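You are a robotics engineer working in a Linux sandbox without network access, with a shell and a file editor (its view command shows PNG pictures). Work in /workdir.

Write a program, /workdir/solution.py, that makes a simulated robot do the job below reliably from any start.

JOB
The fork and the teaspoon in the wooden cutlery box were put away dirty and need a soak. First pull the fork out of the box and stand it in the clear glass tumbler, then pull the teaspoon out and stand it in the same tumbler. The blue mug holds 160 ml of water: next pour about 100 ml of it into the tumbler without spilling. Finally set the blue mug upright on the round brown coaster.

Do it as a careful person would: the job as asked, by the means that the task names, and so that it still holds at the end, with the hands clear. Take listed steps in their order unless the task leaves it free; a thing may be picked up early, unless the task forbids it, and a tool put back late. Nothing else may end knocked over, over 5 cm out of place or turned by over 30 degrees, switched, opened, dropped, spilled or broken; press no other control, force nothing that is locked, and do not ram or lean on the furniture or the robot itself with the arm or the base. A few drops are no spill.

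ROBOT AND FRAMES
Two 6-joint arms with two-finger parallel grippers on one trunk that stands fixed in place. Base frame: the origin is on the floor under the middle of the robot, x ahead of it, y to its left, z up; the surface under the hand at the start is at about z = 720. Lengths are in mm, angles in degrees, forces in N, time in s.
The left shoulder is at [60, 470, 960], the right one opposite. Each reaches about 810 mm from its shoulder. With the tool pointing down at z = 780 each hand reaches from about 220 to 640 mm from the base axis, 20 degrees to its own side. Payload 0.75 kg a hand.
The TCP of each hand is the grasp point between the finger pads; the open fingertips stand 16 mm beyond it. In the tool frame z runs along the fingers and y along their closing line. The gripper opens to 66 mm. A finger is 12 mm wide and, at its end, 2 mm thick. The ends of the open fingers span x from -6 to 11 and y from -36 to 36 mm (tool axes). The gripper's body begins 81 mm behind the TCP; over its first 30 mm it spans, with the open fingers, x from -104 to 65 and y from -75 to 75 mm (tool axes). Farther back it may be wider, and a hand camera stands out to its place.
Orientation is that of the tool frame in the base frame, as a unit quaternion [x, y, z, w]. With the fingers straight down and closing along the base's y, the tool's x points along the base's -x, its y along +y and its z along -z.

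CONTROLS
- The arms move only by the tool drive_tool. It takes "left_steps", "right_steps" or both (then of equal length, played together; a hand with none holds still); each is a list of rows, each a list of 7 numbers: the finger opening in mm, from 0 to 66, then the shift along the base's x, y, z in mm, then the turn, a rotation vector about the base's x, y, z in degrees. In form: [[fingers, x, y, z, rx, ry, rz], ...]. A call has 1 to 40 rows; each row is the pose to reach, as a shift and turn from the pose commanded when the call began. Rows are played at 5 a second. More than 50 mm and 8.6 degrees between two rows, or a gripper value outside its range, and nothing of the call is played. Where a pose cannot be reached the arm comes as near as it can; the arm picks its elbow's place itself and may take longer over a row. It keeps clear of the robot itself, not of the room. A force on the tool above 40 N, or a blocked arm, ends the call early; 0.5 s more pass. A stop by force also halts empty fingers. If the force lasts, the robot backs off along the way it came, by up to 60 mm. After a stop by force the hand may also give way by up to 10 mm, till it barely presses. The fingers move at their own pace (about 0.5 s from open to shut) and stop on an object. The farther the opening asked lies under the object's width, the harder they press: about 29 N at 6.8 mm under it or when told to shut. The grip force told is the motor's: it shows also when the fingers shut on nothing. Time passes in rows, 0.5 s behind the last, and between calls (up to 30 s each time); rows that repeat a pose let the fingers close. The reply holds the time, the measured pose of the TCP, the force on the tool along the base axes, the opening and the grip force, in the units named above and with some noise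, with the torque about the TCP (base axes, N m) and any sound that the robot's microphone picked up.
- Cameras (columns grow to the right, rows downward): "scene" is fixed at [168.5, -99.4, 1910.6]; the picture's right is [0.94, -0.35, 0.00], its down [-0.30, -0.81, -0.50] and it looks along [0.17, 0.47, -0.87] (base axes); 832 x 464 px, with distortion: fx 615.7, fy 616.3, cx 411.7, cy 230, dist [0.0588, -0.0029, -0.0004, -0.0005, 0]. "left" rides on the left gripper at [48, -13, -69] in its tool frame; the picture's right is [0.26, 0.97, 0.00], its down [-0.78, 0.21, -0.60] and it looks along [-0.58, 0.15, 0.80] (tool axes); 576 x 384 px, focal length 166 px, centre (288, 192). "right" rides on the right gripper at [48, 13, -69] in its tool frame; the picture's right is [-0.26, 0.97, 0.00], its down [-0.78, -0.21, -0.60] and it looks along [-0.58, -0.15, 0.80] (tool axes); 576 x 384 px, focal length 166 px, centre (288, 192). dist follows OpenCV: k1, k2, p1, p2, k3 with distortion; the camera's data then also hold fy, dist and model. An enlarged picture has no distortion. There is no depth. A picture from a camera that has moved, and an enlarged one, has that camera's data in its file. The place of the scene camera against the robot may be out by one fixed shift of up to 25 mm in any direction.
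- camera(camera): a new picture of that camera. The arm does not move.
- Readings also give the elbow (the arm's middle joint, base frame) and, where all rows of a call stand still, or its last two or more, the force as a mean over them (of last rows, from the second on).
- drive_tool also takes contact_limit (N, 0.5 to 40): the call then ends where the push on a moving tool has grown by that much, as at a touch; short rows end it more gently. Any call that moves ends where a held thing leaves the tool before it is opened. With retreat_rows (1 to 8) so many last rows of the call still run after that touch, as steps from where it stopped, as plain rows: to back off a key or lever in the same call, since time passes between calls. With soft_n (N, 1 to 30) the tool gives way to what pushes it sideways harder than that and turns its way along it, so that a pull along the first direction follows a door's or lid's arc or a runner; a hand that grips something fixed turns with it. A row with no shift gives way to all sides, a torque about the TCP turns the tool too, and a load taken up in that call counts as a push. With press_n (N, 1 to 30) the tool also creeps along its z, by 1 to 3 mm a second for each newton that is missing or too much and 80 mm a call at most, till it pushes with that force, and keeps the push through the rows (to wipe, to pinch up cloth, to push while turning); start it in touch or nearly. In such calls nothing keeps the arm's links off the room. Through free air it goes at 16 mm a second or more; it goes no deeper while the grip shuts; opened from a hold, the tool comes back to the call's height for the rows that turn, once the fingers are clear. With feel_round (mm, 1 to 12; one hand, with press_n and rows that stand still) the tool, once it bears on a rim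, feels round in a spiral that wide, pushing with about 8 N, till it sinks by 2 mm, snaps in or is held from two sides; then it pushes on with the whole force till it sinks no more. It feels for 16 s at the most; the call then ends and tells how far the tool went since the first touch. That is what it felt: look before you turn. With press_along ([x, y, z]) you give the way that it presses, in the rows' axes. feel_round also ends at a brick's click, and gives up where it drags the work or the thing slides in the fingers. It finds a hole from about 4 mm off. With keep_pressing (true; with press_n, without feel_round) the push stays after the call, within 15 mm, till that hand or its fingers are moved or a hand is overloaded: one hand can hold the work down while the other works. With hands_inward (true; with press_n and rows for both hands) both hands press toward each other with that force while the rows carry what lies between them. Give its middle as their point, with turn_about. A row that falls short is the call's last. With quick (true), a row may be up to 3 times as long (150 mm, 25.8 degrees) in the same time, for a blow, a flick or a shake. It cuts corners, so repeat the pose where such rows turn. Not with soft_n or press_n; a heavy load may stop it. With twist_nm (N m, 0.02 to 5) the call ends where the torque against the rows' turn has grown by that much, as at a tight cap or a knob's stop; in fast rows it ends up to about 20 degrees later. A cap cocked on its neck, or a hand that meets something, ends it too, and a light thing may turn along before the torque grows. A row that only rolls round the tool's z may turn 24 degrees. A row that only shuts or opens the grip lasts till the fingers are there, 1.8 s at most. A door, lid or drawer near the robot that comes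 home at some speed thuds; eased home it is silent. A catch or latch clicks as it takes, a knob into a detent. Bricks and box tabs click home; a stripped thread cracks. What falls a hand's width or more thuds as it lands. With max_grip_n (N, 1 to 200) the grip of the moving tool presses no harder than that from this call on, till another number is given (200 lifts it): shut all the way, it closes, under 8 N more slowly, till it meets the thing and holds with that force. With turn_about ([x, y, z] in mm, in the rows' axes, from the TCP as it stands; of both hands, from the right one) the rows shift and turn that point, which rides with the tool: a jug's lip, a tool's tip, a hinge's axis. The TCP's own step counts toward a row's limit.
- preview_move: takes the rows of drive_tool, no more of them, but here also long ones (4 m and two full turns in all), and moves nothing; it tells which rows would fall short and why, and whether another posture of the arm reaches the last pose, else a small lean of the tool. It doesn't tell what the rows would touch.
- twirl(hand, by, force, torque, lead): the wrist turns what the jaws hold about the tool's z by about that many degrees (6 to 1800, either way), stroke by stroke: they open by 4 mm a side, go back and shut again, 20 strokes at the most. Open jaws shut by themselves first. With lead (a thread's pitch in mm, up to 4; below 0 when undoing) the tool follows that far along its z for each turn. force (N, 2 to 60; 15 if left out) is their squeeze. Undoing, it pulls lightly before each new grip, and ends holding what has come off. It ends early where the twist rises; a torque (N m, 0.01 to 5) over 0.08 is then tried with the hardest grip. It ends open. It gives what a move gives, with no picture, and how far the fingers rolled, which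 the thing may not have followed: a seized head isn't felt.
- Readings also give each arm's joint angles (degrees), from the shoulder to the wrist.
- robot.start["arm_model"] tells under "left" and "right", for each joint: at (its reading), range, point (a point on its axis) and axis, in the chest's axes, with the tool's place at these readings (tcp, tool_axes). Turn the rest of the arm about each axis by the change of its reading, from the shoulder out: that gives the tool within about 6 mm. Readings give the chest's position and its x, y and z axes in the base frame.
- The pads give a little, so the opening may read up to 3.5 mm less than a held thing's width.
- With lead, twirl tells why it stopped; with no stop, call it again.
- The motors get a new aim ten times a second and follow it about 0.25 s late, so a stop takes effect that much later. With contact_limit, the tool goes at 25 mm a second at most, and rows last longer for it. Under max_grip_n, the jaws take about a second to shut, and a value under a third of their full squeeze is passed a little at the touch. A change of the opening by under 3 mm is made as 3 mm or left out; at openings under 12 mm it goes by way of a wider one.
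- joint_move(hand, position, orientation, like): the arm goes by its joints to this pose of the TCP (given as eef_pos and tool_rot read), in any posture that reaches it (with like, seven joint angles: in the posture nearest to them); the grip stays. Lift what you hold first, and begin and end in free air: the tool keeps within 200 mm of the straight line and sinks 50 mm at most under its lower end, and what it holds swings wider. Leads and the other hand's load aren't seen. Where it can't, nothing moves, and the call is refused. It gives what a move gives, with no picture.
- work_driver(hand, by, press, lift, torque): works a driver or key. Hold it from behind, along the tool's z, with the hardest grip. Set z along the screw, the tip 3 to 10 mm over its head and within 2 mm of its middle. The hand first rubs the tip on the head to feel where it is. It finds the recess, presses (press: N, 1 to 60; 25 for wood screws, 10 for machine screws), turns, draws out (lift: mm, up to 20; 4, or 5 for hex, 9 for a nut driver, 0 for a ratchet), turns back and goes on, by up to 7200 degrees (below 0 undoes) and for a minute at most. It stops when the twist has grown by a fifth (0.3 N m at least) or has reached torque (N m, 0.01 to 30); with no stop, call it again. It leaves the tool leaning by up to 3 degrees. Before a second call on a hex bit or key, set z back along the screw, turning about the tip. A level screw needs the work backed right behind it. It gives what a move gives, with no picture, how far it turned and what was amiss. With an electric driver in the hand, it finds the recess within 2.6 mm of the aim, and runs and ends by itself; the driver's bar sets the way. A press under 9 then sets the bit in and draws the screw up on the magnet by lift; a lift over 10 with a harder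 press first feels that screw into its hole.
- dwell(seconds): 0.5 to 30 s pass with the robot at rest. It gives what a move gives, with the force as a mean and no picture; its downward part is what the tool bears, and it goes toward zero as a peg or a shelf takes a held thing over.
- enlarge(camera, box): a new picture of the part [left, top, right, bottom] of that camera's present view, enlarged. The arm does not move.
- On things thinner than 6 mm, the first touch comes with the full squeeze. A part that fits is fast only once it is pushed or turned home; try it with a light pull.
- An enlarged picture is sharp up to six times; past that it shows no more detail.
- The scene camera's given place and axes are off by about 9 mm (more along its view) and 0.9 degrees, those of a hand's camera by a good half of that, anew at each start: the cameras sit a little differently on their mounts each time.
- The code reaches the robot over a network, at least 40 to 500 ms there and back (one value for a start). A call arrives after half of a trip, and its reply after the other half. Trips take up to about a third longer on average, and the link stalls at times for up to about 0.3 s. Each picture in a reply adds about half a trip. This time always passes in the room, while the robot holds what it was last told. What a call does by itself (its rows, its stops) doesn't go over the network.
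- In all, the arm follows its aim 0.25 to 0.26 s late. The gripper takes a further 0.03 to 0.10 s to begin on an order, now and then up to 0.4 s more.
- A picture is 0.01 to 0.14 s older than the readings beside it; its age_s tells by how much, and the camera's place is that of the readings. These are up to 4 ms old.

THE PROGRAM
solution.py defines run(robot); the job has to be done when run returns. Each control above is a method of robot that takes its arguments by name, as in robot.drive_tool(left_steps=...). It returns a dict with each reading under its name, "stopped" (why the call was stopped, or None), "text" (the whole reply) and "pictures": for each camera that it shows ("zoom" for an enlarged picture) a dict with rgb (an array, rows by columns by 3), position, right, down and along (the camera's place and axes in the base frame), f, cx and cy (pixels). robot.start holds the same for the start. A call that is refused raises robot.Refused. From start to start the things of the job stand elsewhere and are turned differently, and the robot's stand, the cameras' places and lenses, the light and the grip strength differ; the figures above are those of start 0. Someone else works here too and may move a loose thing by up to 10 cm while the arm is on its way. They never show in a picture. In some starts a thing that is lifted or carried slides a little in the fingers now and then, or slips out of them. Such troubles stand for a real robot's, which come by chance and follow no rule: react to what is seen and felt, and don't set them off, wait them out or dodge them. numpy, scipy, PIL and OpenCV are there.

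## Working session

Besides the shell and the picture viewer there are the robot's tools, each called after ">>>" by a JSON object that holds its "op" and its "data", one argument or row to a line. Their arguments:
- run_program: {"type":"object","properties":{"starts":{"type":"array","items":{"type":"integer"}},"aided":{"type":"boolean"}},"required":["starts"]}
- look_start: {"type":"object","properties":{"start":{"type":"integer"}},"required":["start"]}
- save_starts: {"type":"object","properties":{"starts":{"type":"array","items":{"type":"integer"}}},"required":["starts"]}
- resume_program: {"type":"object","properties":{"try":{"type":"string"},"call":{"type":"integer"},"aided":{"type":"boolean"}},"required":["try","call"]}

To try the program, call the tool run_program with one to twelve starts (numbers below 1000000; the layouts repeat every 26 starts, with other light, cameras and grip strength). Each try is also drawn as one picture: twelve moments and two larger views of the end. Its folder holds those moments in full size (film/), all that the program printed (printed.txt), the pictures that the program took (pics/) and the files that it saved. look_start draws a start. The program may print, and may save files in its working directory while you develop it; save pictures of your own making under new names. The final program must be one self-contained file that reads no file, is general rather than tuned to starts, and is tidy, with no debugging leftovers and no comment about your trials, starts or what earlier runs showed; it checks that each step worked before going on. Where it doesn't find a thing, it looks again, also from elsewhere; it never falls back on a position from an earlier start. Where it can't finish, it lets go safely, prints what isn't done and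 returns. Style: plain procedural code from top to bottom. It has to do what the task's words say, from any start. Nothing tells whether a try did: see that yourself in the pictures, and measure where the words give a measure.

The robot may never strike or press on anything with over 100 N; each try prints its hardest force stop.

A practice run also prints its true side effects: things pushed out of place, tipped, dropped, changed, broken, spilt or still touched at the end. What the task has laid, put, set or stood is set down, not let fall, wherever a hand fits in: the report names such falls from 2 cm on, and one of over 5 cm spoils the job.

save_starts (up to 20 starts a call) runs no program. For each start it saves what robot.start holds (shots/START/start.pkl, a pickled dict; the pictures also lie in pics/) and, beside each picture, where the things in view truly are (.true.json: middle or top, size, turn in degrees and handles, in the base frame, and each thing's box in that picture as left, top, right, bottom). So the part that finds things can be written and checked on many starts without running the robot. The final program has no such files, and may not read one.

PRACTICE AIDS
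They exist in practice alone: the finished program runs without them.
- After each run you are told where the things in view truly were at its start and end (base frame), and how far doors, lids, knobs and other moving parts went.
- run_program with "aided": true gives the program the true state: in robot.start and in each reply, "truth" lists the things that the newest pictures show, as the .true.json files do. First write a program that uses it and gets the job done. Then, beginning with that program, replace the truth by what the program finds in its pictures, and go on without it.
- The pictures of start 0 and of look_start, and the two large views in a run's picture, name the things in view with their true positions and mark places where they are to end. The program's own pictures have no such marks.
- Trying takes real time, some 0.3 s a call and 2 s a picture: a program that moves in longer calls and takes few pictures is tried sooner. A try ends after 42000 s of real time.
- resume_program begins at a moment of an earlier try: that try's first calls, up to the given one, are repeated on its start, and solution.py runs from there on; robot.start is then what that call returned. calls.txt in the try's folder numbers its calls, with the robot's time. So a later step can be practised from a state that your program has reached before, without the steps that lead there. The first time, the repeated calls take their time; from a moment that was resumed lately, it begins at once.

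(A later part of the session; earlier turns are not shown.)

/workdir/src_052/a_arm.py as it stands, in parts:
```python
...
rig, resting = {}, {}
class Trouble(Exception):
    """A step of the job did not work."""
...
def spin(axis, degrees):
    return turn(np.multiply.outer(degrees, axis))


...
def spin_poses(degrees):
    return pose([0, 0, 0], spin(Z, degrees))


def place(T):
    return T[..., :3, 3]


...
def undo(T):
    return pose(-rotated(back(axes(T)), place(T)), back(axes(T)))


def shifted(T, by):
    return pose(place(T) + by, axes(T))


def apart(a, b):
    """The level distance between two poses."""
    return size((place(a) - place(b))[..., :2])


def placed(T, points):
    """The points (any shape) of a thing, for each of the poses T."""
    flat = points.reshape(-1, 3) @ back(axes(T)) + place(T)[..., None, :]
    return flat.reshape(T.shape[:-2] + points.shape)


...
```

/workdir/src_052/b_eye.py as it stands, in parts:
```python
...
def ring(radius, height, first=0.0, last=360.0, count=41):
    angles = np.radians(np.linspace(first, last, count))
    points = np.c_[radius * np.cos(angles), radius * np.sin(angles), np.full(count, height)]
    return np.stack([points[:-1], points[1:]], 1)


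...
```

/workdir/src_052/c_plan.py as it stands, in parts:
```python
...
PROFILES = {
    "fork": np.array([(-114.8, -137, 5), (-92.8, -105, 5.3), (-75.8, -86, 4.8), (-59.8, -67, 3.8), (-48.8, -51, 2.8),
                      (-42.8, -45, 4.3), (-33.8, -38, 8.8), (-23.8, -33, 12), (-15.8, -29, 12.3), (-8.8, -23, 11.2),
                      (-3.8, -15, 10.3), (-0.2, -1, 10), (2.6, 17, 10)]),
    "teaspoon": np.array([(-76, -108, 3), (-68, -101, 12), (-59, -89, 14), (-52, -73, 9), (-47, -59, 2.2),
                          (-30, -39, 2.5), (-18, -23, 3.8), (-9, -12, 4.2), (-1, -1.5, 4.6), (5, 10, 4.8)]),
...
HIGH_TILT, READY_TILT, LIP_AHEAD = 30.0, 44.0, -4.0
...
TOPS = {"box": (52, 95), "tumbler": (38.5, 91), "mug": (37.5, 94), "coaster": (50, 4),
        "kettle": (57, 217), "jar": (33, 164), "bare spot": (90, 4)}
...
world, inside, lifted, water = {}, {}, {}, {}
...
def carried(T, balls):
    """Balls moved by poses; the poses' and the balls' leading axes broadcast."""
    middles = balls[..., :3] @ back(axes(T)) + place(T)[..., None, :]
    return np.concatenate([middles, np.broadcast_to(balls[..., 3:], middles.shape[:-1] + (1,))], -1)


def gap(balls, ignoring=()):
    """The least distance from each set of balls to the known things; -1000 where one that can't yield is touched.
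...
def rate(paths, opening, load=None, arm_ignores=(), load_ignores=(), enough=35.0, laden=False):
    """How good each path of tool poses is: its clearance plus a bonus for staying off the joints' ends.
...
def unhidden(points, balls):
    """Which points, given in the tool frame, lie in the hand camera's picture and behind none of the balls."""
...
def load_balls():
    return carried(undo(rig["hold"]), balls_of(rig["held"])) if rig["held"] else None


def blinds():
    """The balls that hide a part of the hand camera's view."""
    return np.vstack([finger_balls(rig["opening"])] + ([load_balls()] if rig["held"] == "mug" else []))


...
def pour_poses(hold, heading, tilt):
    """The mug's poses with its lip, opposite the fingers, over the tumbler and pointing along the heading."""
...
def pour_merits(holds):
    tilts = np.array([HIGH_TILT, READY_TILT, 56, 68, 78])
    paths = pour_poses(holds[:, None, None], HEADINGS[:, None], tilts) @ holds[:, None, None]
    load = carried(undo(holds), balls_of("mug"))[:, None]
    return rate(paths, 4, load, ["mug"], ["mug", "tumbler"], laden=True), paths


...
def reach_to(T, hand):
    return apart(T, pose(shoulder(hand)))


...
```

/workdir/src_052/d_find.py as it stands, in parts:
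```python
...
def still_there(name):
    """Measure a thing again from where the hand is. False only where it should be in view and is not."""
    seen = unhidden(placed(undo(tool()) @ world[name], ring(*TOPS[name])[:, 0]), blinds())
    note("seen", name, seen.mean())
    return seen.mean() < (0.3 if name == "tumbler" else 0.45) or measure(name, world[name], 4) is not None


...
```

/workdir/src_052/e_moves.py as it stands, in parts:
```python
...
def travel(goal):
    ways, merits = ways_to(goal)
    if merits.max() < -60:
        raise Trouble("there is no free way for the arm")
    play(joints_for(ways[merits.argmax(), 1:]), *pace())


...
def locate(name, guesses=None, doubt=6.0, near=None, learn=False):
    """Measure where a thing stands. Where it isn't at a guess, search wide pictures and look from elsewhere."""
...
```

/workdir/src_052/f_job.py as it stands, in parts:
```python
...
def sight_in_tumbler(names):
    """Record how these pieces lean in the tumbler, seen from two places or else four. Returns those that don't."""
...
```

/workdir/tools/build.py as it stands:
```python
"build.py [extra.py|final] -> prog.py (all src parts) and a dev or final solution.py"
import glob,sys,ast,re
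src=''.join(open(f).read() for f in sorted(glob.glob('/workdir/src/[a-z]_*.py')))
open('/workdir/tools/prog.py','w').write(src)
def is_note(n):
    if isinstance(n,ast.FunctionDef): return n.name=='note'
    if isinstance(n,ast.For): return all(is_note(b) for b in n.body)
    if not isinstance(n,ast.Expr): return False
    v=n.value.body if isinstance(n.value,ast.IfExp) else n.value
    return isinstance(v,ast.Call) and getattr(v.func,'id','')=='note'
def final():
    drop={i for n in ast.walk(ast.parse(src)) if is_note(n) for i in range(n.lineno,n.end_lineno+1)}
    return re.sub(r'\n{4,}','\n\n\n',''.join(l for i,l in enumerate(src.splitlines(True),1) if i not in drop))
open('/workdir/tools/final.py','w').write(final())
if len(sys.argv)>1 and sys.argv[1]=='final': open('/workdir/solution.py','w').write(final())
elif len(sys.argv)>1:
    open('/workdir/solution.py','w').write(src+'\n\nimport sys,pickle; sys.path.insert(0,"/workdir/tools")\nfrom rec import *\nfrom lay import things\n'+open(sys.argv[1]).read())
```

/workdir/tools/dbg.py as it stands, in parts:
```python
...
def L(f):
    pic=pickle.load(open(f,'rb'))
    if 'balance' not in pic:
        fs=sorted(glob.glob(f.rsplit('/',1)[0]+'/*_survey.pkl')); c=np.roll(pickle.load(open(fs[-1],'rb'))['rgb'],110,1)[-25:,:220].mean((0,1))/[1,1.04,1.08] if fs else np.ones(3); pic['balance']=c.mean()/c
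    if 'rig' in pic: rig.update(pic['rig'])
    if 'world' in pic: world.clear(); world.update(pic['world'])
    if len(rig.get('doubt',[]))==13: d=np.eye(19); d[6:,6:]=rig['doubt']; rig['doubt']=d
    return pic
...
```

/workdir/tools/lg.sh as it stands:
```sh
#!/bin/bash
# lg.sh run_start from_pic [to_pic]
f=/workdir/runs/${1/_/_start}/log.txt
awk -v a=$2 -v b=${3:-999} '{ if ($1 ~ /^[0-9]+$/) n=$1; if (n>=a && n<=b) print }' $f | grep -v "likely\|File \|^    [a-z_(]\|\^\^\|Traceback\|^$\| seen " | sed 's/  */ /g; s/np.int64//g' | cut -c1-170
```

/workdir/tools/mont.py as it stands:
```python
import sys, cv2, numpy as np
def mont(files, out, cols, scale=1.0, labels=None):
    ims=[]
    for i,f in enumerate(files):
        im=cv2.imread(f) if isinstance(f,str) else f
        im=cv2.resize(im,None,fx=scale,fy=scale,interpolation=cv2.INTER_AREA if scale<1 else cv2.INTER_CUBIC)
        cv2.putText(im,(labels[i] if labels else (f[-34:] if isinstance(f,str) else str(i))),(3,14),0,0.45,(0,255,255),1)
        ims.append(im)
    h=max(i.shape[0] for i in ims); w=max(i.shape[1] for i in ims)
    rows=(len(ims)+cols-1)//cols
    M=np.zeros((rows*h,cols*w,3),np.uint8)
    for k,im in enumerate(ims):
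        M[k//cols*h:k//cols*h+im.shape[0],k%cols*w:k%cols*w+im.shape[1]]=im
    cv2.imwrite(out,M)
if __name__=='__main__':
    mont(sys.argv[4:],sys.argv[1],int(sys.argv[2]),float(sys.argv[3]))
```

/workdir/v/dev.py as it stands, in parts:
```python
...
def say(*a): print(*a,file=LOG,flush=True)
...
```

View /workdir/v/a.png

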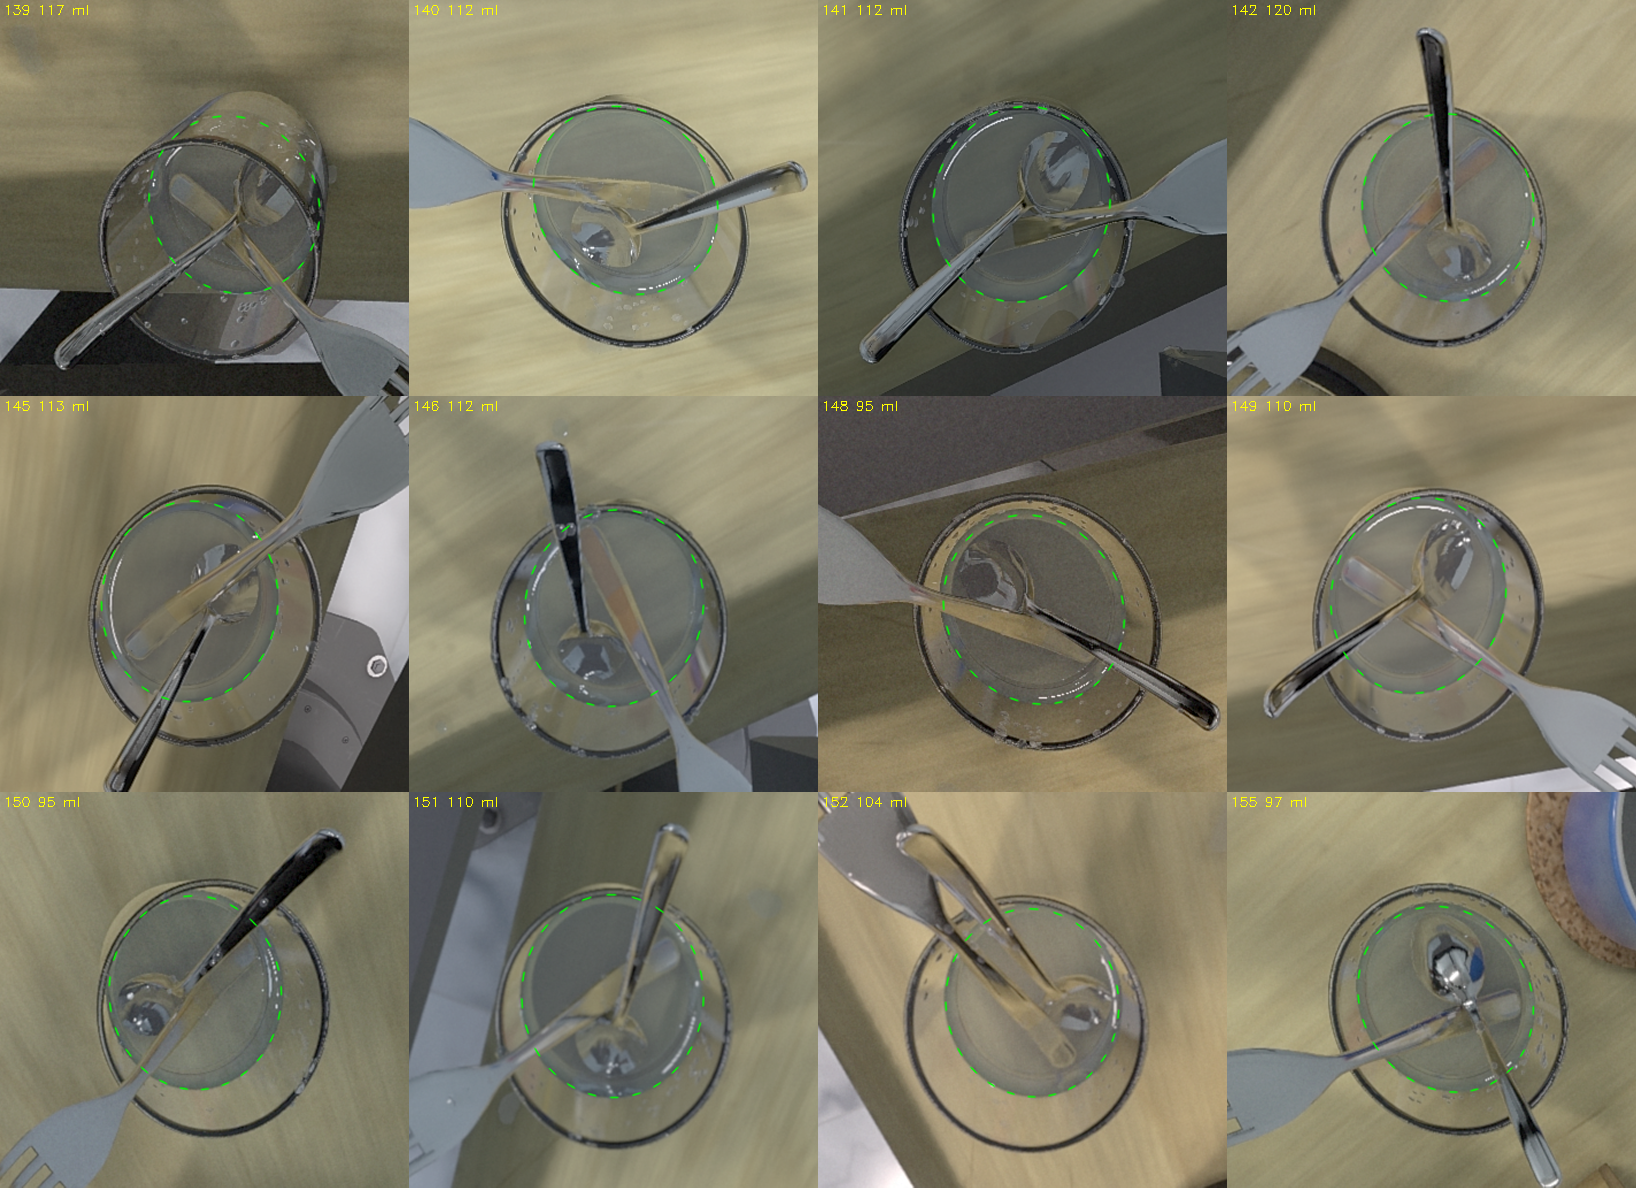

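```bash
cd /workdir && cat v/dev.py > v/exp30.py && cat >> v/exp30.py <<'E'
DONE=set()
def mislead(name):
    key=(name,rig['held'],len([p for p in inside if inside[p]=='tumbler']))
    if key in DONE or (name=='tumbler' and rig['held']=='mug'): return
    DONE.add(key); g=np.random.default_rng(int(abs(world['wall'][1,3])*100)+len(DONE))
    for _ in range(300):
        by=spin(Z,g.uniform(0,360))@X*g.uniform(55,100); T=shifted(world[name],by)
        if name=='box': T=T@spin_poses(g.uniform(-15,15))
        if gap(carried(T,np.array([(0,0,3,62. if name in('box','mug') else 50.)])),[name,'table','stand',*PROFILES])>0 and place(undo(world['wall'])@T)[0]>-375 and reach_to(T,rig['hand'])<max(560,reach_to(world[name],rig['hand'])):
            world.update({p:T@undo(world[name])@world[p] for p in inside if inside[p]==name}); world[name]=T
            say('MISLED',name,by); return
def approach(name, planner):
    for again in range(3):
        was = world[name]
        locate(name, near=planner()[0][0])
        moved = apart(world[name], was) > 14
        if moved and name == "tumbler" and "tumbler" in inside.values():
            sight_in_tumbler([piece for piece in inside if inside[piece] == "tumbler"])
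        mislead(name)
        (path, choice), planned = planner(), place(world[name])
        travel(path[0])
        if still_there(name) or (again and not moved):
            return shifted(path, place(world[name]) - planned), choice
    raise Trouble("the %s does not stay in its place" % name)
E
python3 tools/build.py v/exp30.py
```

```text
(no output)
```

>>> {"op": "run_program", "data": {
  "starts": [132,140,150,151]
}}

```text
start 132: the program ran to its end; ended at 942 s after 526 calls; force stops 0; side effects: none; picture: runs/053_start132/film.png
truly, at the start (base frame, mm): fork middle [588.0, -307.0, 804.0], turned 85.0 degrees; tumbler middle [276.0, -310.0, 766.0], turned 177.0 degrees; teaspoon middle [634.0, -325.0, 784.0], turned -97.0 degrees; mug middle [330.0, -91.0, 767.0], turned -180.0 degrees; coaster middle [459.0, -224.0, 723.0], turned -176.0 degrees; kettle lid middle [339.0, -493.0, 935.0], turned to -0.0 degrees (shut 0.0, open 82.0); kettle middle [315.0, -504.0, 835.0], turned -155.0 degrees; kettle base middle [342.0, -491.0, 730.0], turned -95.0 degrees; lid middle [513.0, 138.0, 930.0], turned -95.0 degrees; water bottle middle [513.0, 138.0, 826.0], turned -95.0 degrees
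truly, at the end (base frame, mm): fork middle [255.0, -331.0, 809.0], turned -131.0 degrees; tumbler middle [276.0, -309.0, 766.0], turned 177.0 degrees; teaspoon middle [268.0, -298.0, 788.0], turned -31.0 degrees; mug middle [464.0, -192.0, 773.0], turned -23.0 degrees; coaster middle [460.0, -224.0, 723.0], turned -176.0 degrees; kettle lid middle [339.0, -493.0, 935.0], turned to -0.0 degrees (shut 0.0, open 82.0); kettle middle [315.0, -504.0, 835.0], turned -155.0 degrees; kettle base middle [342.0, -491.0, 730.0], turned -95.0 degrees; lid middle [513.0, 138.0, 930.0], turned -95.0 degrees
truly, parts that move: kettle lid turns from 0 (shut) to 82 (open) degrees: -0 at the start, -0 to -0 on the way, -0 at the end; kettle switch turns from 0 (shut) to 14 (open) degrees: -0 at the start, -0 to -0 on the way, -0 at the end
Trying again: the teaspoon went past the tumbler.
Trying again: the mug was not found.
Trying again: the mug was not found.
Trying again: the mug was not found.
Trying again: the mug was not found.
Trying again: the mug was not found.
Stopping, since the mug does not stand in the middle of the coaster. Not done: set the mug on the coaster, check the result.

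start 140: the program ran to its end; ended at 599 s after 283 calls; force stops 0; side effects: none; picture: runs/053_start140/film.png
truly, at the start (base frame, mm): fork middle [607.0, -203.0, 804.0], turned 96.0 degrees; tumbler middle [317.0, -188.0, 766.0], turned 103.0 degrees; teaspoon middle [655.0, -211.0, 784.0], turned -85.0 degrees; mug middle [316.0, 29.0, 767.0], turned 105.0 degrees; coaster middle [493.0, -166.0, 723.0], turned -6.0 degrees; lid middle [431.0, 76.0, 873.0], turned -74.0 degrees; kettle lid middle [402.0, -451.0, 935.0], turned to -0.0 degrees (shut 0.0, open 82.0); lid middle [445.0, 219.0, 930.0], turned -84.0 degrees; coffee jar middle [431.0, 76.0, 801.0], turned -74.0 degrees; water bottle middle [445.0, 219.0, 826.0], turned -84.0 degrees; kettle middle [380.0, -466.0, 835.0], turned -144.0 degrees; mug middle [269.0, 172.0, 767.0], turned -84.0 degrees; sugar bowl lid middle [579.0, 52.0, 796.0], turned -64.0 degrees; lid middle [572.0, 212.0, 827.0], turned -79.0 degrees; sugar bowl middle [579.0, 52.0, 752.0], turned -64.0 degrees; kettle base middle [404.0, -448.0, 730.0], turned -84.0 degrees
truly, at the end (base frame, mm): fork middle [322.0, -218.0, 809.0], turned -91.0 degrees; tumbler middle [317.0, -188.0, 766.0], turned 103.0 degrees; teaspoon middle [320.0, -173.0, 786.0], turned -119.0 degrees; mug middle [499.0, -151.0, 773.0], turned 68.0 degrees; coaster middle [493.0, -166.0, 723.0], turned -6.0 degrees; kettle lid middle [402.0, -451.0, 935.0], turned to -0.0 degrees (shut 0.0, open 82.0); kettle middle [380.0, -466.0, 835.0], turned -144.0 degrees; lid middle [445.0, 219.0, 930.0], turned -84.0 degrees; kettle base middle [404.0, -448.0, 730.0], turned -84.0 degrees; water bottle middle [445.0, 219.0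, 826.0], turned -84.0 degrees
truly, parts that move: kettle lid turns from 0 (shut) to 82 (open) degrees: -0 at the start, -0 to -0 on the way, -0 at the end; kettle switch turns from 0 (shut) to 14 (open) degrees: -0 at the start, -0 to -0 on the way, -0 at the end
Trying again: the teaspoon went past the tumbler.
The job is done: about 111 ml were poured.

start 150: the program ran to its end; ended at 274 s after 150 calls; force stops 0; side effects: none; picture: runs/053_start150/film.png
truly, at the start (base frame, mm): fork middle [589.0, -177.0, 804.0], turned 88.0 degrees; tumbler middle [414.0, -244.0, 766.0], turned 5.0 degrees; teaspoon middle [636.0, -192.0, 784.0], turned -94.0 degrees; mug middle [277.0, -26.0, 767.0], turned -74.0 degrees; coaster middle [447.0, -37.0, 723.0], turned -140.0 degrees; kettle lid middle [349.0, -439.0, 935.0], turned to -0.0 degrees (shut 0.0, open 82.0); lid middle [454.0, 124.0, 873.0], turned -82.0 degrees; kettle middle [326.0, -450.0, 835.0], turned -152.0 degrees; coffee jar middle [454.0, 124.0, 801.0], turned -82.0 degrees; lid middle [489.0, 263.0, 930.0], turned -92.0 degrees; kettle base middle [352.0, -436.0, 730.0], turned -92.0 degrees; kettle switch middle [258.0, -486.0, 757.0], turned to -0.0 degrees (shut 0.0, open 14.0); sugar bowl lid middle [598.0, 79.0, 796.0], turned -72.0 degrees; mug middle [308.0, 242.0, 767.0], turned -92.0 degrees; water bottle middle [489.0, 263.0, 826.0], turned -92.0 degrees; sugar bowl middle [598.0, 79.0, 752.0], turned -72.0 degrees
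truly, at the end (base frame, mm): fork middle [400.0, -201.0, 722.0], turned -139.0 degrees; tumbler middle [414.0, -244.0, 766.0], turned 5.0 degrees; teaspoon middle [636.0, -194.0, 784.0], turned -93.0 degrees; mug middle [277.0, -26.0, 767.0], turned -74.0 degrees; coaster middle [447.0, -37.0, 723.0], turned -140.0 degrees; kettle lid middle [349.0, -439.0, 935.0], turned to -0.0 degrees (shut 0.0, open 82.0); kettle middle [326.0, -450.0, 835.0], turned -152.0 degrees; lid middle [489.0, 263.0, 930.0], turned -92.0 degrees; kettle switch middle [258.0, -486.0, 757.0], turned to -0.0 degrees (shut 0.0, open 14.0); kettle base middle [352.0, -436.0, 730.0], turned -92.0 degrees; mug middle [308.0, 242.0, 767.0], turned -92.0 degrees; water bottle middle [489.0, 263.0, 826.0], turned -92.0 degrees
truly, parts that move: kettle lid turns from 0 (shut) to 82 (open) degrees: -0 at the start, -0 to -0 on the way, -0 at the end; kettle switch turns from 0 (shut) to 14 (open) degrees: -0 at the start, -0 to -0 on the way, -0 at the end
Trying again: the fork does not stand in the tumbler.
Trying again: the fork cannot be reached.
Trying again: the fork cannot be reached.
Trying again: the fork cannot be reached.
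Trying again: the fork cannot be reached.
Stopping, since the fork cannot be reached. Not done: stand the fork, stand the teaspoon, pour the water, set the mug on the coaster, check the result.

start 151: the program ran to its end; ended at 712 s after 391 calls; force stops 0; side effects: none; picture: runs/053_start151/film.png
truly, at the start (base frame, mm): fork middle [588.0, -177.0, 804.0], turned 96.0 degrees; tumbler middle [239.0, -173.0, 766.0], turned -172.0 degrees; teaspoon middle [636.0, -186.0, 784.0], turned -85.0 degrees; mug middle [257.0, 60.0, 767.0], turned 112.0 degrees; coaster middle [455.0, -148.0, 723.0], turned 46.0 degrees; lid middle [412.0, 103.0, 873.0], turned -74.0 degrees; kettle lid middle [377.0, -379.0, 935.0], turned to -0.0 degrees (shut 0.0, open 82.0); coffee jar middle [412.0, 103.0, 801.0], turned -74.0 degrees; water bottle middle [427.0, 246.0, 826.0], turned -84.0 degrees; sugar bowl lid middle [560.0, 79.0, 796.0], turned -64.0 degrees; mug middle [251.0, 199.0, 767.0], turned -84.0 degrees; lid middle [553.0, 239.0, 827.0], turned -79.0 degrees; sugar bowl middle [560.0, 79.0, 752.0], turned -64.0 degrees; kettle middle [355.0, -394.0, 835.0], turned -144.0 degrees; tea tin middle [553.0, 239.0, 776.0], turned -79.0 degrees; kettle base middle [380.0, -377.0, 730.0], turned -84.0 degrees
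truly, at the end (base frame, mm): fork middle [263.0, -155.0, 809.0], turned 47.0 degrees; tumbler middle [239.0, -173.0, 766.0], turned -172.0 degrees; teaspoon middle [243.0, -158.0, 788.0], turned -138.0 degrees; mug middle [464.0, -158.0, 773.0], turned -45.0 degrees; coaster middle [457.0, -152.0, 723.0], turned 43.0 degrees; kettle lid middle [377.0, -379.0, 935.0], turned to -0.0 degrees (shut 0.0, open 82.0); lid middle [427.0, 246.0, 930.0], turned -84.0 degrees; kettle middle [355.0, -394.0, 835.0], turned -144.0 degrees; water bottle middle [427.0, 246.0, 826.0], turned -84.0 degrees; kettle base middle [380.0, -377.0, 730.0], turned -84.0 degrees
truly, parts that move: kettle lid turns from 0 (shut) to 82 (open) degrees: -0 at the start, -0 to -0 on the way, -0 at the end; kettle switch turns from 0 (shut) to 14 (open) degrees: -0 at the start, -0 to -0 on the way, -0 at the end
Trying again: the fork went past the tumbler.
Trying again: the teaspoon went past the tumbler.
Trying again: the mug does not stand in the middle of the coaster.
Trying again: the mug does not stand in the middle of the coaster.
Trying again: the mug does not stand in the middle of the coaster.
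The job is done: about 95 ml were poured.
```

```bash
cd /workdir && python3 tools/build.py final && cmp solution.py tools/final_052.py && echo restored; bash tools/lg.sh 053_150 15 32 | cut -c1-130
```

```text
restored
 15 c51 t93 measure box 0.64 [ 605.2 -198.5 720.7] moved [-1.3 -2.5 0.7] [ 0.3 0.6 -0.2] [-0.4 0.2 1.1 1.9 -2.5 0.8]
MISLED box [-34.6 -71.1 0. ]
 16 c54 t101 measure box 0.10 [ 565.4 -275.7 720.7] moved [-7.1 -4.3 0. ] [ 0.3 -0.1 -1.7] [-0.4 0.2 1.1 1.9 -2.5 0.8]
 17 c57 t107 measure box 0.23 [ 570.4 -276.3 720.1] moved [-2.2 -5.8 -0.6] [ -0.3 0.1 -11.6] [-0.4 0.2 1.1 1.9 -2.5 0.8]
 18 c62 t113 measure box 0.61 [ 606.7 -196.5 721. ] moved [5.4 0.7 0.3] [ 0.7 0.3 -11.8] [-0.4 0.2 1.1 1.9 -2.5 0.8]
 19 c65 t120 measure box 0.66 [ 612.7 -197.2 722.9] moved [5.5 0.6 2. ] [ 0.5 -0.1 0.2] [-0.4 0.2 1.1 1.9 -2.5 0.8]
 20 c65 t120 grasp fork [ 46.9 50.3 83.9 -117.8 51.9 129.7] steep 8.0
 20 c67 t122 piece fork 0.72 [ 591.2 -114.9 867.7] moved [0.7 2.2 1.8] [-1.3 -0.8 -1.4] 
 21 c68 t125 slid [ 1. -0.8 0.6]
 21 c70 t130 lifted 0.0 31.8 [-0.4 -1. -1. ]
 21 c72 t131 held fork 0.71 [ 4.5 -1.9 2. ] moved [-1. -1.9 0. ] [0.7 6.8 1.2] 
 22 c72 t131 borne [1.54, 1.66, 1.56, 1.3]
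 22 c72 t131 plan stand the fork 142.0
 22 c76 t147 measure tumbler 0.50 [ 407.8 -238. 723.7] moved [1.3 2.8 0.1] [ 0.6 -0.4 -0. ] 
MISLED tumbler [16.5 79.3 0. ]
 23 c76 t147 plan stand the fork 150.0
 23 c79 t152 held fork 0.75 [ 2.6 -2.3 1.1] moved [-0.9 0.1 2. ] [ 2.7 3.1 -0.5] 
 24 c79 t152 borne [1.68, 1.6, 1.33, 1.05]
 24 c79 t152 stand fork [ 54.3 30. 132.1 -124.4 74.7 -138.5]
 24 c81 t159 slid [ 0.6 1.1 -0.6]
 24 c81 t159 snap down [ 431.7 -231.2 895.9] w 0.0
 24 c83 t160 held fork 0.73 [ 2.2 -1.5 1. ] moved [-0. 0.9 0.2] [-0.7 0.1 0.8] 
 25 c83 t160 borne [1.49, 1.4, 1.3, 1.38]
 25 c90 t177 measure tumbler 0.15 [ 410. -156. 724.2] moved [-13.6 3.7 0.5] [-0. -0.3 0. ] 
 26 c93 t181 measure tumbler 0.15 [ 413.6 -143.5 722.9] moved [-10. 16.3 -0.7] [ 0.4 0.3 -0. ] 
 27 c98 t187 measure tumbler 0.11 [545.7 -32.1 723.3] moved [ 8.1 -4.4 -0.3] [ 0. 0.1 -0. ] 
 28 c103 t192 measure tumbler 0.12 [554.7 -43.3 725.1] moved [-6.9 -3.5 1.4] [ 0. -0.1 0. ] 
 29 c108 t198 measure tumbler 0.20 [ 555.6 -204.9 723.7] moved [24. 2.9 0. ] [ 0.4 -0.3 -0. ] 
 30 c113 t204 measure tumbler 0.63 [ 405.8 -238.7 724. ] moved [ 0.2 -1. 0.4] [ 0.8 -0.1 -0. ] 
 31 c118 t212 measure tumbler 0.77 [ 407.7 -240.8 722.2] moved [ 2. -0.9 -1.8] [-0.3 -0.9 0. ] 
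 32 c120 t213 piece fork 0.43 [ 401.2 -174.9 896. ] moved [11.5 0.7 -7.6] [ 0.6 3.4 -0.7] 
```

```bash
cd /workdir && grep -n -A34 "MISLED coaster" runs/053_start132/log.txt | tr -s ' ' | cut -c1-125; echo; grep -n -A12 "MISLED coaster" runs/053_start151/log.txt | tr -s ' ' | cut -c1-125; grep -E "off |retry" runs/053_start151/log.txt runs/053_start132/log.txt | cut -c1-140
```

```text
138:MISLED coaster [-32. 46.1 0. ]
139- 74 c241 t493 plan set the mug down 47.0
140- 74 c242 t498 seen coaster 0.325
141- 74 c244 t499 held mug 0.55 [ 8.4 35.5 65.4] moved [ 1.3 -1.1 -0.5] [-0.5 -0.7 0.6] 
142- 75 c244 t499 water 22.5 0.026 tilt 0.8 ml 60 w 3.4
143- 75 c245 t501 slid [-0.5 0.7 -1.5]
144- 75 c247 t507 snap set [ 469.3 -162.1 792.4] w 3.4
145- 75 c253 t519 measure mug 0.35 [ 430.8 -164.1 723.4] moved [-9.1 10.7 -2.6] [-0.8 -1.3 -0. ] 
146- 76 c258 t527 measure mug 0.30 [ 433.1 -166.5 724.6] moved [-6.1 9.2 -1.4] [-0.4 -1.1 -0. ] 
147- 77 c263 t533 measure mug 0.06 [445.7 -47.2 726.1] moved [2.4 5.2 0.1] [-0. 0. 0.] 
148- 78 c268 t539 measure mug 0.33 [ 433.9 -165.4 723.7] moved [ 4. 1.4 -2.3] [-0.6 -1.2 0. ] 
149- 79 c273 t544 measure mug 0.11 [ 435.8 -238.5 725.6] moved [11.8 3. -0.4] [-0.1 0.1 -0. ] 
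150- 80 c278 t554 measure mug 0.09 [ 424.9 -243.8 725.8] moved [-0.7 5.6 -0.2] [-0.1 0. -0. ] 
151- 81 c283 t559 measure mug 0.07 [434.1 -36.6 726. ] moved [-12.1 11.2 -0. ] [-0. -0.1 -0. ] 
152- 82 c288 t566 measure mug 0.32 [ 432.2 -169. 725.9] moved [ 3.6 -2.7 -0.1] [-0.4 -0.5 -0. ] 
153- 83 c290 t567 retry the mug was not found
154- 83 c293 t570 measure mug 0.36 [ 432.7 -169.8 724.4] moved [-5.4 6. -1.6] [-0.4 -0.4 0. ] 
155- 84 c298 t578 measure mug 0.37 [ 434.1 -166.1 723.4] moved [-5.3 9.9 -2.6] [-0.8 -1.4 0. ] 
156- 85 c303 t584 measure mug 0.08 [420.9 -57.1 726.2] moved [-10.3 2.8 0.2] [ 0. -0.1 -0. ] 
157- 86 c308 t591 measure mug 0.33 [ 433.9 -165.7 723.7] moved [ 4.1 1.1 -2.3] [-0.7 -1.3 0. ] 
158- 87 c313 t596 measure mug 0.10 [ 443.7 -237.1 725.4] moved [18.8 7. -0.6] [-0.2 0.1 0. ] 
159- 88 c318 t604 measure mug 0.08 [ 428.8 -237.5 726.1] moved [ 0.8 12.7 0.1] [-0.1 -0. -0. ] 
160- 89 c323 t610 measure mug 0.10 [436.6 -73.6 725.2] moved [10. -7.3 -0.8] [-0.1 0. 0. ] 
161- 90 c328 t617 measure mug 0.39 [ 430.4 -163.8 722.6] moved [ 0.2 1.7 -3.4] [-0.6 -1.1 -0. ] 
162- 91 c330 t619 retry the mug was not found
163- 91 c333 t622 measure mug 0.37 [ 430.9 -164.2 722.9] moved [-9. 10.6 -3.1] [-0.8 -1.4 0. ] 
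164- 92 c338 t629 measure mug 0.30 [ 432.9 -166.3 724.7] moved [-6.3 9.3 -1.3] [-0.4 -1. 0. ] 
165- 93 c343 t638 measure mug 0.27 [ 433.3 -167.2 724.3] moved [ 4.1 -0.6 -1.7] [-0.5 -0.8 0. ] 
166- 94 c348 t645 measure mug 0.38 [ 431.3 -169.8 724.9] moved [ 3.1 -3.7 -1.1] [-0.2 -0.4 -0. ] 
167- 95 c353 t652 measure mug 0.04 [545.7 -42.9 725.9] moved [-17.9 2.4 -0.1] [-0. -0.1 -0. ] 
168- 96 c358 t660 measure mug 0.08 [542.5 -43.3 726. ] moved [-20.8 0.9 -0. ] [-0. -0.1 -0. ] 
169- 97 c363 t671 measure mug 0.10 [547.5 -68.4 725.4] moved [ -7.5 -20.9 -0.6] [ 0.2 -0.1 -0. ] 
170- 98 c368 t678 measure mug 0.12 [540.7 -46.2 725.7] moved [-21.4 -2.4 -0.3] [ 0.1 -0.2 0. ] 
171- 99 c370 t680 retry the mug was not found
172- 99 c373 t684 measure mug 0.54 [ 432.2 -164.9 722.6] moved [-7.5 10.5 -3.4] [-1.5 -2. 0. ] 

149:MISLED coaster [-55.9 12.3 0. ]
150- 78 c258 t491 plan set the mug down 43.0
151- 78 c259 t496 seen coaster 0.4
152- 78 c261 t497 held mug 0.47 [ 7.1 -35.5 63.4] moved [-1.9 0.1 -0.4] [ 0.2 1.3 -0.4] 
153- 79 c261 t497 water 45.75 0.036 tilt 1.8 ml 147 w 3.8
154- 79 c263 t500 slid [-0.3 0.8 0.1]
155- 79 c265 t505 snap set [409.6 -91.8 790. ] w 3.8
156- 79 c271 t516 measure mug 0.75 [ 402.2 -127.2 728.7] moved [2.5 1.3 2.7] [ 0.4 -0.8 0. ] 
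157- 80 c271 t516 water 23.0 0.043 tilt 0.0 ml 62 w 65.7
158- 80 c271 t516 off 14.874036703007206 -0.07389328
159- 80 c271 t516 retry the mug does not stand in the middle of the coaster
160- 80 c274 t518 measure mug 0.77 [ 401.9 -126.7 728.7] moved [0.7 0.6 0.1] [ 0.3 -0.6 -0. ] 
161- 81 c274 t518 off 15.195281264386386 -0.07679425
runs/053_start151/log.txt: 26 c85 t155 retry the fork went past the tumbler
runs/053_start151/log.txt: 46 c156 t294 retry the teaspoon went past the tumbler
runs/053_start151/log.txt: 80 c271 t516 off 14.874036703007206 -0.07389328
runs/053_start151/log.txt: 80 c271 t516 retry the mug does not stand in the middle of the coaster
runs/053_start151/log.txt: 81 c274 t518 off 15.195281264386386 -0.07679425
runs/053_start151/log.txt: 88 c306 t572 off 14.913961226577486 -0.06800109
runs/053_start151/log.txt: 88 c306 t572 retry the mug does not stand in the middle of the coaster
runs/053_start151/log.txt: 89 c309 t575 off 15.286383878902132 -0.08408139
runs/053_start151/log.txt: 96 c344 t634 off 15.101401673490324 -0.06746393
runs/053_start151/log.txt: 96 c344 t634 retry the mug does not stand in the middle of the coaster
runs/053_start151/log.txt: 97 c347 t636 off 14.800721706589211 -0.059098687
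runs/053_start151/log.txt:104 c380 t691 off 8.167045177797522 0.13692692
runs/053_start132/log.txt: 45 c152 t315 retry the teaspoon went past the tumbler
runs/053_start132/log.txt: 83 c290 t567 retry the mug was not found
runs/053_start132/log.txt: 91 c330 t619 retry the mug was not found
runs/053_start132/log.txt: 99 c370 t680 retry the mug was not found
runs/053_start132/log.txt:100 c373 t684 off 6.503016884698377 -0.06747157
runs/053_start132/log.txt:109 c417 t757 retry the mug was not found
runs/053_start132/log.txt:113 c435 t782 off 4.985851160704926 -0.026515253
runs/053_start132/log.txt:122 c479 t849 retry the mug was not found
runs/053_start132/log.txt:132 c525 t936 off 14.315632508502302 -0.06429765
```

```bash
cd /workdir && sed -n '161,235p' runs/053_start151/log.txt | tr -s ' ' | grep -vE "water|slid|held mug|plan " | cut -c1-115; echo; echo coaster; grep -h "seen coaster" runs/0{39,51}_start*/log.txt | awk '{print $NF}' | sort | tr '\n' ' '; echo; echo tumbler; for d in runs/0{39,51}_start*; do grep -h "seen tumbler" $d/log.txt | awk '{printf "%.2f ",$NF}'; echo -n "| "; done; echo; echo fork; grep -h -A8 "grasp fork" runs/0{39,51}_start*/log.txt | grep -E "steep|lifted" | awk '/steep/{s=$NF} /lifted/{printf "%s:%s/%s ",s,$5,$6}'
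```

```text
 81 c274 t518 off 15.195281264386386 -0.07679425
 81 c277 t521 measure coaster 0.73 [ 410.2 -138.8 726.8] moved [ 11.6 -12.8 6.6] [0.1 0. 0. ] 
 82 c281 t529 measure mug 0.82 [ 404.4 -127. 729.6] moved [2.5 2.5 0.9] [ 0.9 -0. 0. ] 
 83 c282 t533 seen mug 0.775
 83 c284 t534 measure mug 0.70 [ 403.4 -127.4 727.9] moved [-0.1 0.4 -1.7] [ 0.4 -0.3 -0. ] 
 84 c284 t534 grasp mug [42.6 34.3 94.3 -2.5 50.6 62.8] slant 0 clear 36.514557
 87 c300 t562 snap set [ 414.9 -175.5 789.9] w 5.3
 87 c306 t572 measure mug 0.74 [ 405.5 -141.2 728.4] moved [-0.6 -1.3 2.4] [-0.3 -1.1 -0. ] 
 88 c306 t572 off 14.913961226577486 -0.06800109
 88 c306 t572 retry the mug does not stand in the middle of the coaster
 88 c309 t575 measure mug 0.72 [ 404.9 -141.1 728.6] moved [ 1.4 -0.6 0.3] [-0.2 -1. 0. ] 
 89 c309 t575 off 15.286383878902132 -0.08408139
 89 c312 t580 measure coaster 0.68 [ 432.8 -132.7 733.8] moved [22.6 6.1 7. ] [ 0.1 -0.1 -0. ] 
 90 c316 t588 measure mug 0.72 [ 405.8 -140. 729. ] moved [1.7 1.1 0.4] [-0.1 -0.9 0. ] 
 91 c317 t592 seen mug 0.775
 91 c319 t593 measure mug 0.65 [ 405.5 -141.9 727.6] moved [ 2.2 -1.9 -1.4] [-0.3 -0.4 0. ] 
 92 c319 t593 grasp mug [43.8 32.3 98.2 -2.5 48.7 99.9] slant 0 clear 32.7688
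 95 c338 t624 snap set [ 402.1 -163.7 794.3] w 4.2
 95 c344 t634 measure mug 0.74 [ 429. -137.5 728.9] moved [2.4 4.3 2.9] [-0.4 -1.2 0. ] 
 96 c344 t634 off 15.101401673490324 -0.06746393
 96 c344 t634 retry the mug does not stand in the middle of the coaster
 96 c347 t636 measure mug 0.71 [ 428.7 -137.5 729. ] moved [ 1.7 -0.7 0.1] [-0.3 -1.1 -0. ] 
 97 c347 t636 off 14.800721706589211 -0.059098687
 97 c350 t640 measure coaster 0.72 [ 452.5 -127.2 739.1] moved [19.8 5.6 5.2] [-0. 0.4 0. ] 
 98 c354 t647 measure mug 0.70 [ 429.3 -136.7 729.1] moved [2. 0.6 0.1] [-0.3 -0.9 -0. ] 
 99 c355 t651 seen mug 0.8
 99 c357 t652 measure mug 0.55 [ 428.7 -138.4 727.9] moved [ 1.8 -2.4 -1.2] [-0.4 -0.4 0. ] 
100 c357 t652 grasp mug [ 44.1 35.8 91.4 -2.5 52. 127.2] slant 0 clear 27.812866
103 c374 t681 snap set [ 410.7 -132.8 799.4] w 3.8
103 c380 t691 measure mug 0.77 [ 446.5 -136.8 728.7] moved [ 5.2 -3.9 2.7] [-0.3 -1. -0. ] 
104 c380 t691 off 8.167045177797522 0.13692692
104 c383 t696 measure tumbler 0.55 [ 235.8 -166.8 719.8] moved [ 3.9 -1.1 -0.5] [-0.5 -0.3 0. ] 
105 c388 t703 measure tumbler 0.56 [ 233.5 -167. 719.1] moved [-1.9 -0.9 -0.7] [-0. -0.4 -0. ] 
106 c390 t705 piece fork 0.58 [ 299.8 -105.8 864.8] moved [ -0.5 2.2 -14.4] [-7.2 24.1 26.7] 
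107 c390 t705 piece fork 0.58 [ 299.8 -105.8 864.8] moved [ -0.5 2.2 -14.4] [-7.2 24.1 26.7] 
108 c390 t705 piece teaspoon 0.60 [ 270.7 -127.1 835.3] moved [0. 0. 0.] [0. 0. 0.] 
109 c390 t705 piece teaspoon 0.60 [ 270.7 -127.1 835.3] moved [0. 0. 0.] [0. 0. 0.] 
cpu 62

coaster
0.25 0.3 0.325 0.325 0.35 0.35 0.375 0.375 0.375 0.4 0.425 0.425 0.45 0.45 0.475 0.475 0.525 0.55 
tumbler
0.55 0.85 0.15 0.68 0.50 | 0.00 0.33 0.00 0.62 0.35 0.35 | 0.00 0.60 0.00 0.53 0.30 0.33 | 0.00 0.45 0.00 0.62 0.30 0.30 | 0.00 0.53 0.00 0.53 0.15 | 0.25 0.68 0.00 0.72 0.45 | 0.00 0.35 0.00 0.60 0.03 | 0.00 0.72 0.00 0.62 0.28 | 0.40 1.00 0.00 1.00 0.47 0.50 | 0.70 0.35 0.00 1.00 0.25 | 0.00 0.53 0.00 0.60 0.05 | 0.05 0.55 0.00 1.00 0.23 | 0.80 0.80 0.35 0.50 0.15 | 0.00 0.38 0.00 0.65 0.28 | 0.62 1.00 0.25 1.00 0.47 | 0.00 0.72 0.00 0.70 0.40 | 0.65 1.00 0.00 1.00 0.20 | 0.00 0.38 0.00 0.45 0.05 | 1.00 | 0.00 0.62 0.00 0.62 0.35 0.35 | 0.00 0.65 0.00 0.68 0.38 | 0.00 1.00 0.00 0.55 0.40 | 0.00 0.65 0.00 0.62 | 0.00 0.45 0.00 0.68 0.38 | 
fork
72.0:3.2/33.2 16.0:1.5/32.2 32.0:1.3/32.6 24.0:1.4/33.4 24.0:1.5/33.4 40.0:1.6/32.3 32.0:1.4/31.7 40.0:1.6/32.8 48.0:1.4/33.3 56.0:3.0/32.9 40.0:2.4/27.9 40.0:1.3/32.4 72.0:2.4/32.8 16.0:1.5/32.7 56.0:2.7/33.0 32.0:1.4/32.6 56.0:3.3/33.4 24.0:1.5/33.4 56.0:2.4/29.9 40.0:2.0/32.7 24.0:1.6/32.9 40.0:1.6/33.2 40.0:2.0/28.7 16.0:1.4/32.6 
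```

```bash
cd /workdir && cat > v/t62.py <<'E'
import sys,re; sys.path.insert(0,'/workdir/tools')
from dbg import *
for d in sorted(glob.glob('/workdir/runs/039_start*')+glob.glob('/workdir/runs/051_start*')):
    m=re.search(r'^ *(\d+) c\d+ t\d+ pour ([\d.]+) ',open(d+'/log.txt').read(),re.M)
    if not m: continue
    p=L(glob.glob(d+'/%02d_*.pkl'%(int(m[1])-1))[0]); h=float(m[2]); out=[]
    for backward,down in ((0,0),(20,0),(35,0),(50,0),(35,14),(50,28)):
        T=shifted(pour_poses(rig['hold'],h,np.array(HIGH_TILT)),-backward*spin(Z,h)@X-down*Z)@rig['hold']
        seen=unhidden(placed(undo(T)@world['tumbler'],ring(*TOPS['tumbler'])[:,0]),blinds()).mean()
        out.append('%.2f/%4.0f'%(seen,rate(T[None,None],4,load_balls(),['mug'],['mug','tumbler'],laden=True)[0]))
    print(d[-12:],*out,' pour %.0f'%pour_merits(rig['hold'][None])[0].max(),sep='  ')
E
python3 v/t62.py; cat v/t6.py | head -50
```

```text
039_start104  0.45/  46  0.40/  46  0.40/  44  0.35/  43  0.35/  46  0.35/  43   pour 42
039_start105  0.30/  50  0.12/  50  0.10/  50  0.17/  39  0.10/  49  0.15/  31   pour 28
039_start107  0.33/  50  0.20/  50  0.10/  45  0.07/  40  0.07/  40  0.07/  29   pour 33
039_start109  0.25/  50  0.23/  50  0.20/  50  0.17/  50  0.15/  50  0.10/  50   pour 45
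039_start112  0.00/  36  0.33/  44  0.40/  43  0.47/  42  0.42/  44  0.25/  45   pour 18
039_start118  0.53/  50  0.33/  50  0.25/  50  0.25/  50  0.20/  50  0.23/  50   pour 40
039_start128  0.05/  47  0.00/  36  0.00/  29  0.00/  24  0.00/  29  0.00/   6   pour 27
039_start129  0.25/  45  0.38/  45  0.47/  45  0.53/  45  0.50/  47  0.42/  48   pour 44
/039_start88  0.42/  50  0.38/  50  0.33/  50  0.35/  50  0.30/  50  0.30/  50   pour 38
/039_start90  0.33/  50  0.17/  50  0.12/  50  0.10/  50  0.10/  50  0.10/  50   pour 38
/039_start95  0.00/  50  0.00/  50  0.00/  50  0.00/  50  0.00/  50  0.03/  50   pour 38
/039_start98  0.30/  50  0.15/  50  0.07/  50  0.05/  50  0.07/  50  0.05/  50   pour 35
051_start130  0.17/  50  0.12/  48  0.12/  44  0.07/  40  0.10/  40  0.03/  36   pour 44
051_start131  0.35/  50  0.28/  50  0.23/  50  0.20/  50  0.25/  50  0.17/  47   pour -2
051_start132  0.45/  40  0.42/  39  0.35/  40  0.38/  44  0.35/  40  0.35/  39   pour 38
051_start133  0.53/  45  0.25/  27  0.23/-1000  0.33/-1000  0.25/-1000  0.28/-1000   pour 25
051_start134  0.23/  50  0.12/  50  0.07/  50  0.03/  50  0.05/  50  0.03/  50   pour 43
051_start135  0.00/  50  0.23/  50  0.40/  50  0.47/  50  0.40/  50  0.50/  13   pour 42
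051_start137  0.23/  50  0.35/  44  0.40/  28  0.25/-1000  0.30/  29  0.28/-1000   pour 39
051_start138  0.38/  44  0.42/  42  0.50/  40  0.60/  38  0.53/  42  0.42/  41   pour 29
051_start144  0.38/  50  0.45/  50  0.50/  50  0.60/  50  0.55/  50  0.53/  50   pour 48
051_start154  0.45/  50  0.30/  50  0.25/  49  0.28/  48  0.23/  44  0.23/  37   pour 26
import sys,time; sys.path.insert(0,'tools')
from dbg import *
def setup(s):
    W=layout(s); take_hand('left' if s==0 else 'right'); world.clear(); inside.clear()
    rig['lens']=pickle.load(open('/workdir/runs/024_start%d/01_survey.pkl'%(0 if s==0 else 3),'rb'))['lens']
    if s==24: W['kettle']=(378,-316,0)
    P=lambda n,yaw=0:pose([*W[n][:2],720],spin(Z,yaw))
    f=P('fork',W['teaspoon'][2]+91); world['box']=world['wall']=f@pose([24,-23,0]); world['table']=world['stand']=pose([0,0,720])
    for n in('tumbler','coaster','kettle'):
        if n in W: world[n]=P(n)
    if 'coffee jar' in W: world['jar']=P('coffee jar')
    world['mug']=P('mug',W['mug'][2])
    for n in PROFILES: world[n]=world['box']@pose(IN_BOX[n]); inside[n]='box'
    world["arms"] = world['table']; world["far end"] = pose([0, max(world[name][1, 3] for name in TOPS if name in world), TABLE])
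    if size((place(world["mug"]) - shoulder())[:2]) > LIFTING_REACH:
        spot=free_spot(SIDE); w=dict(rig); take_hand('left'); path,i=plan_carry(spot); hold=mug_holds()[0][i]; m,p=setting_merits(hold[None],spot)
        print('  fetch',place(world['mug']),spot,'pinch',place(path[2])-place(world['mug']),'slant %.0f'%(180-tilt_of(path[2])),joints_for(path[2]).round(),joints_for(p[0,m.argmax(),2]).round(),HEADINGS[m.argmax()])
        rig.update(w); world['mug']=pose(spot,spin(Z,HEADINGS[m.argmax()]))
def cr(path,op,ign,load=None,lign=(),laden=0):
    q=joints_for(path); c=gap(arm_balls(path,op),ign).min()
    if load is not None: c=min(c,gap(carried(path,load),lign).min())
    return '%2.0f/%2.0f'%(min(c,99),np.minimum(q-LOWEST-laden*LADEN,HIGHEST-q).min())
if __name__=='__main__':
  for s in map(int,sys.argv[1:]) if sys.argv[1:] else range(26):
    if s in(13,23): continue
    setup(s); t=time.time(); out='%2d'%s
    try:
      for n in PROFILES:
        wi,hold=plan_piece(n); out+=' | %s g%s v%.1f'%(n[:4],cr(wi,42,[n]),unhidden(placed(undo(hold), spine(n)[:, :3]), finger_balls(3)).mean()); world.pop(n); inside.pop(n)
        sm,paths=stand_merits(n,hold[None]); j=sm.argmax(); R=STAND_ROLLS[n]
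        out+=' s%s lean%4d/%4d'%(cr(paths[0,j],36,[n]),j//len(R)*15,R[j%len(R)])
        world[n]=leaning(n,j//len(R)*15,180*(abs(R[j%len(R)])>90),40,[-29,0,13])
      hold=mug_plans()[0][1]; pm,pp=pour_merits(hold[None]); sm,sp=setting_merits(hold[None],on_coaster()); load=carried(undo(hold),balls_of('mug'))
      out+=' | mug g%s sl%3.0f pour %s hd%4d set %s'%(cr(taking_paths(hold),44,['mug'],laden=1),np.degrees(np.arccos(-hold[2,2]+-1e-9))*np.sign(place(undo(hold))[1])*-SIDE[rig['hand']],cr(pp[0,pm.argmax()],4,['mug'],load,['mug','tumbler'],1),HEADINGS[pm.argmax()],cr(sp[0,sm.argmax(),:3],4,['mug'],load,['mug','coaster','table'],1))
      if setting_merits(hold[None],on_coaster(),.4)[0].max()<16:
        sp=free_spot({'right',nearer_hand('coaster')}); m,_=setting_merits(hold[None],sp,.4); world['mug']=pose(sp,spin(Z,HEADINGS[m.argmax()])); out+=' %s %d'%(sp,HEADINGS[m.argmax()])
        take_hand(nearer_hand('coaster')); out+=rig['hand']; path,i=plan_carry(on_coaster()); h=mug_holds()[0][i]; out+=' REGRIP slant %.0f take %s set %.0f'%(180-tilt_of(path[2]),cr(path,44,['mug'],laden=1),setting_merits(h[None],on_coaster(),.4)[0].max())
      print(out,joints_for(pp[0,pm.argmax(),-1]).round(),'%.1fs'%(time.time()-t))
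    except Trouble as e: print(out,e)
```

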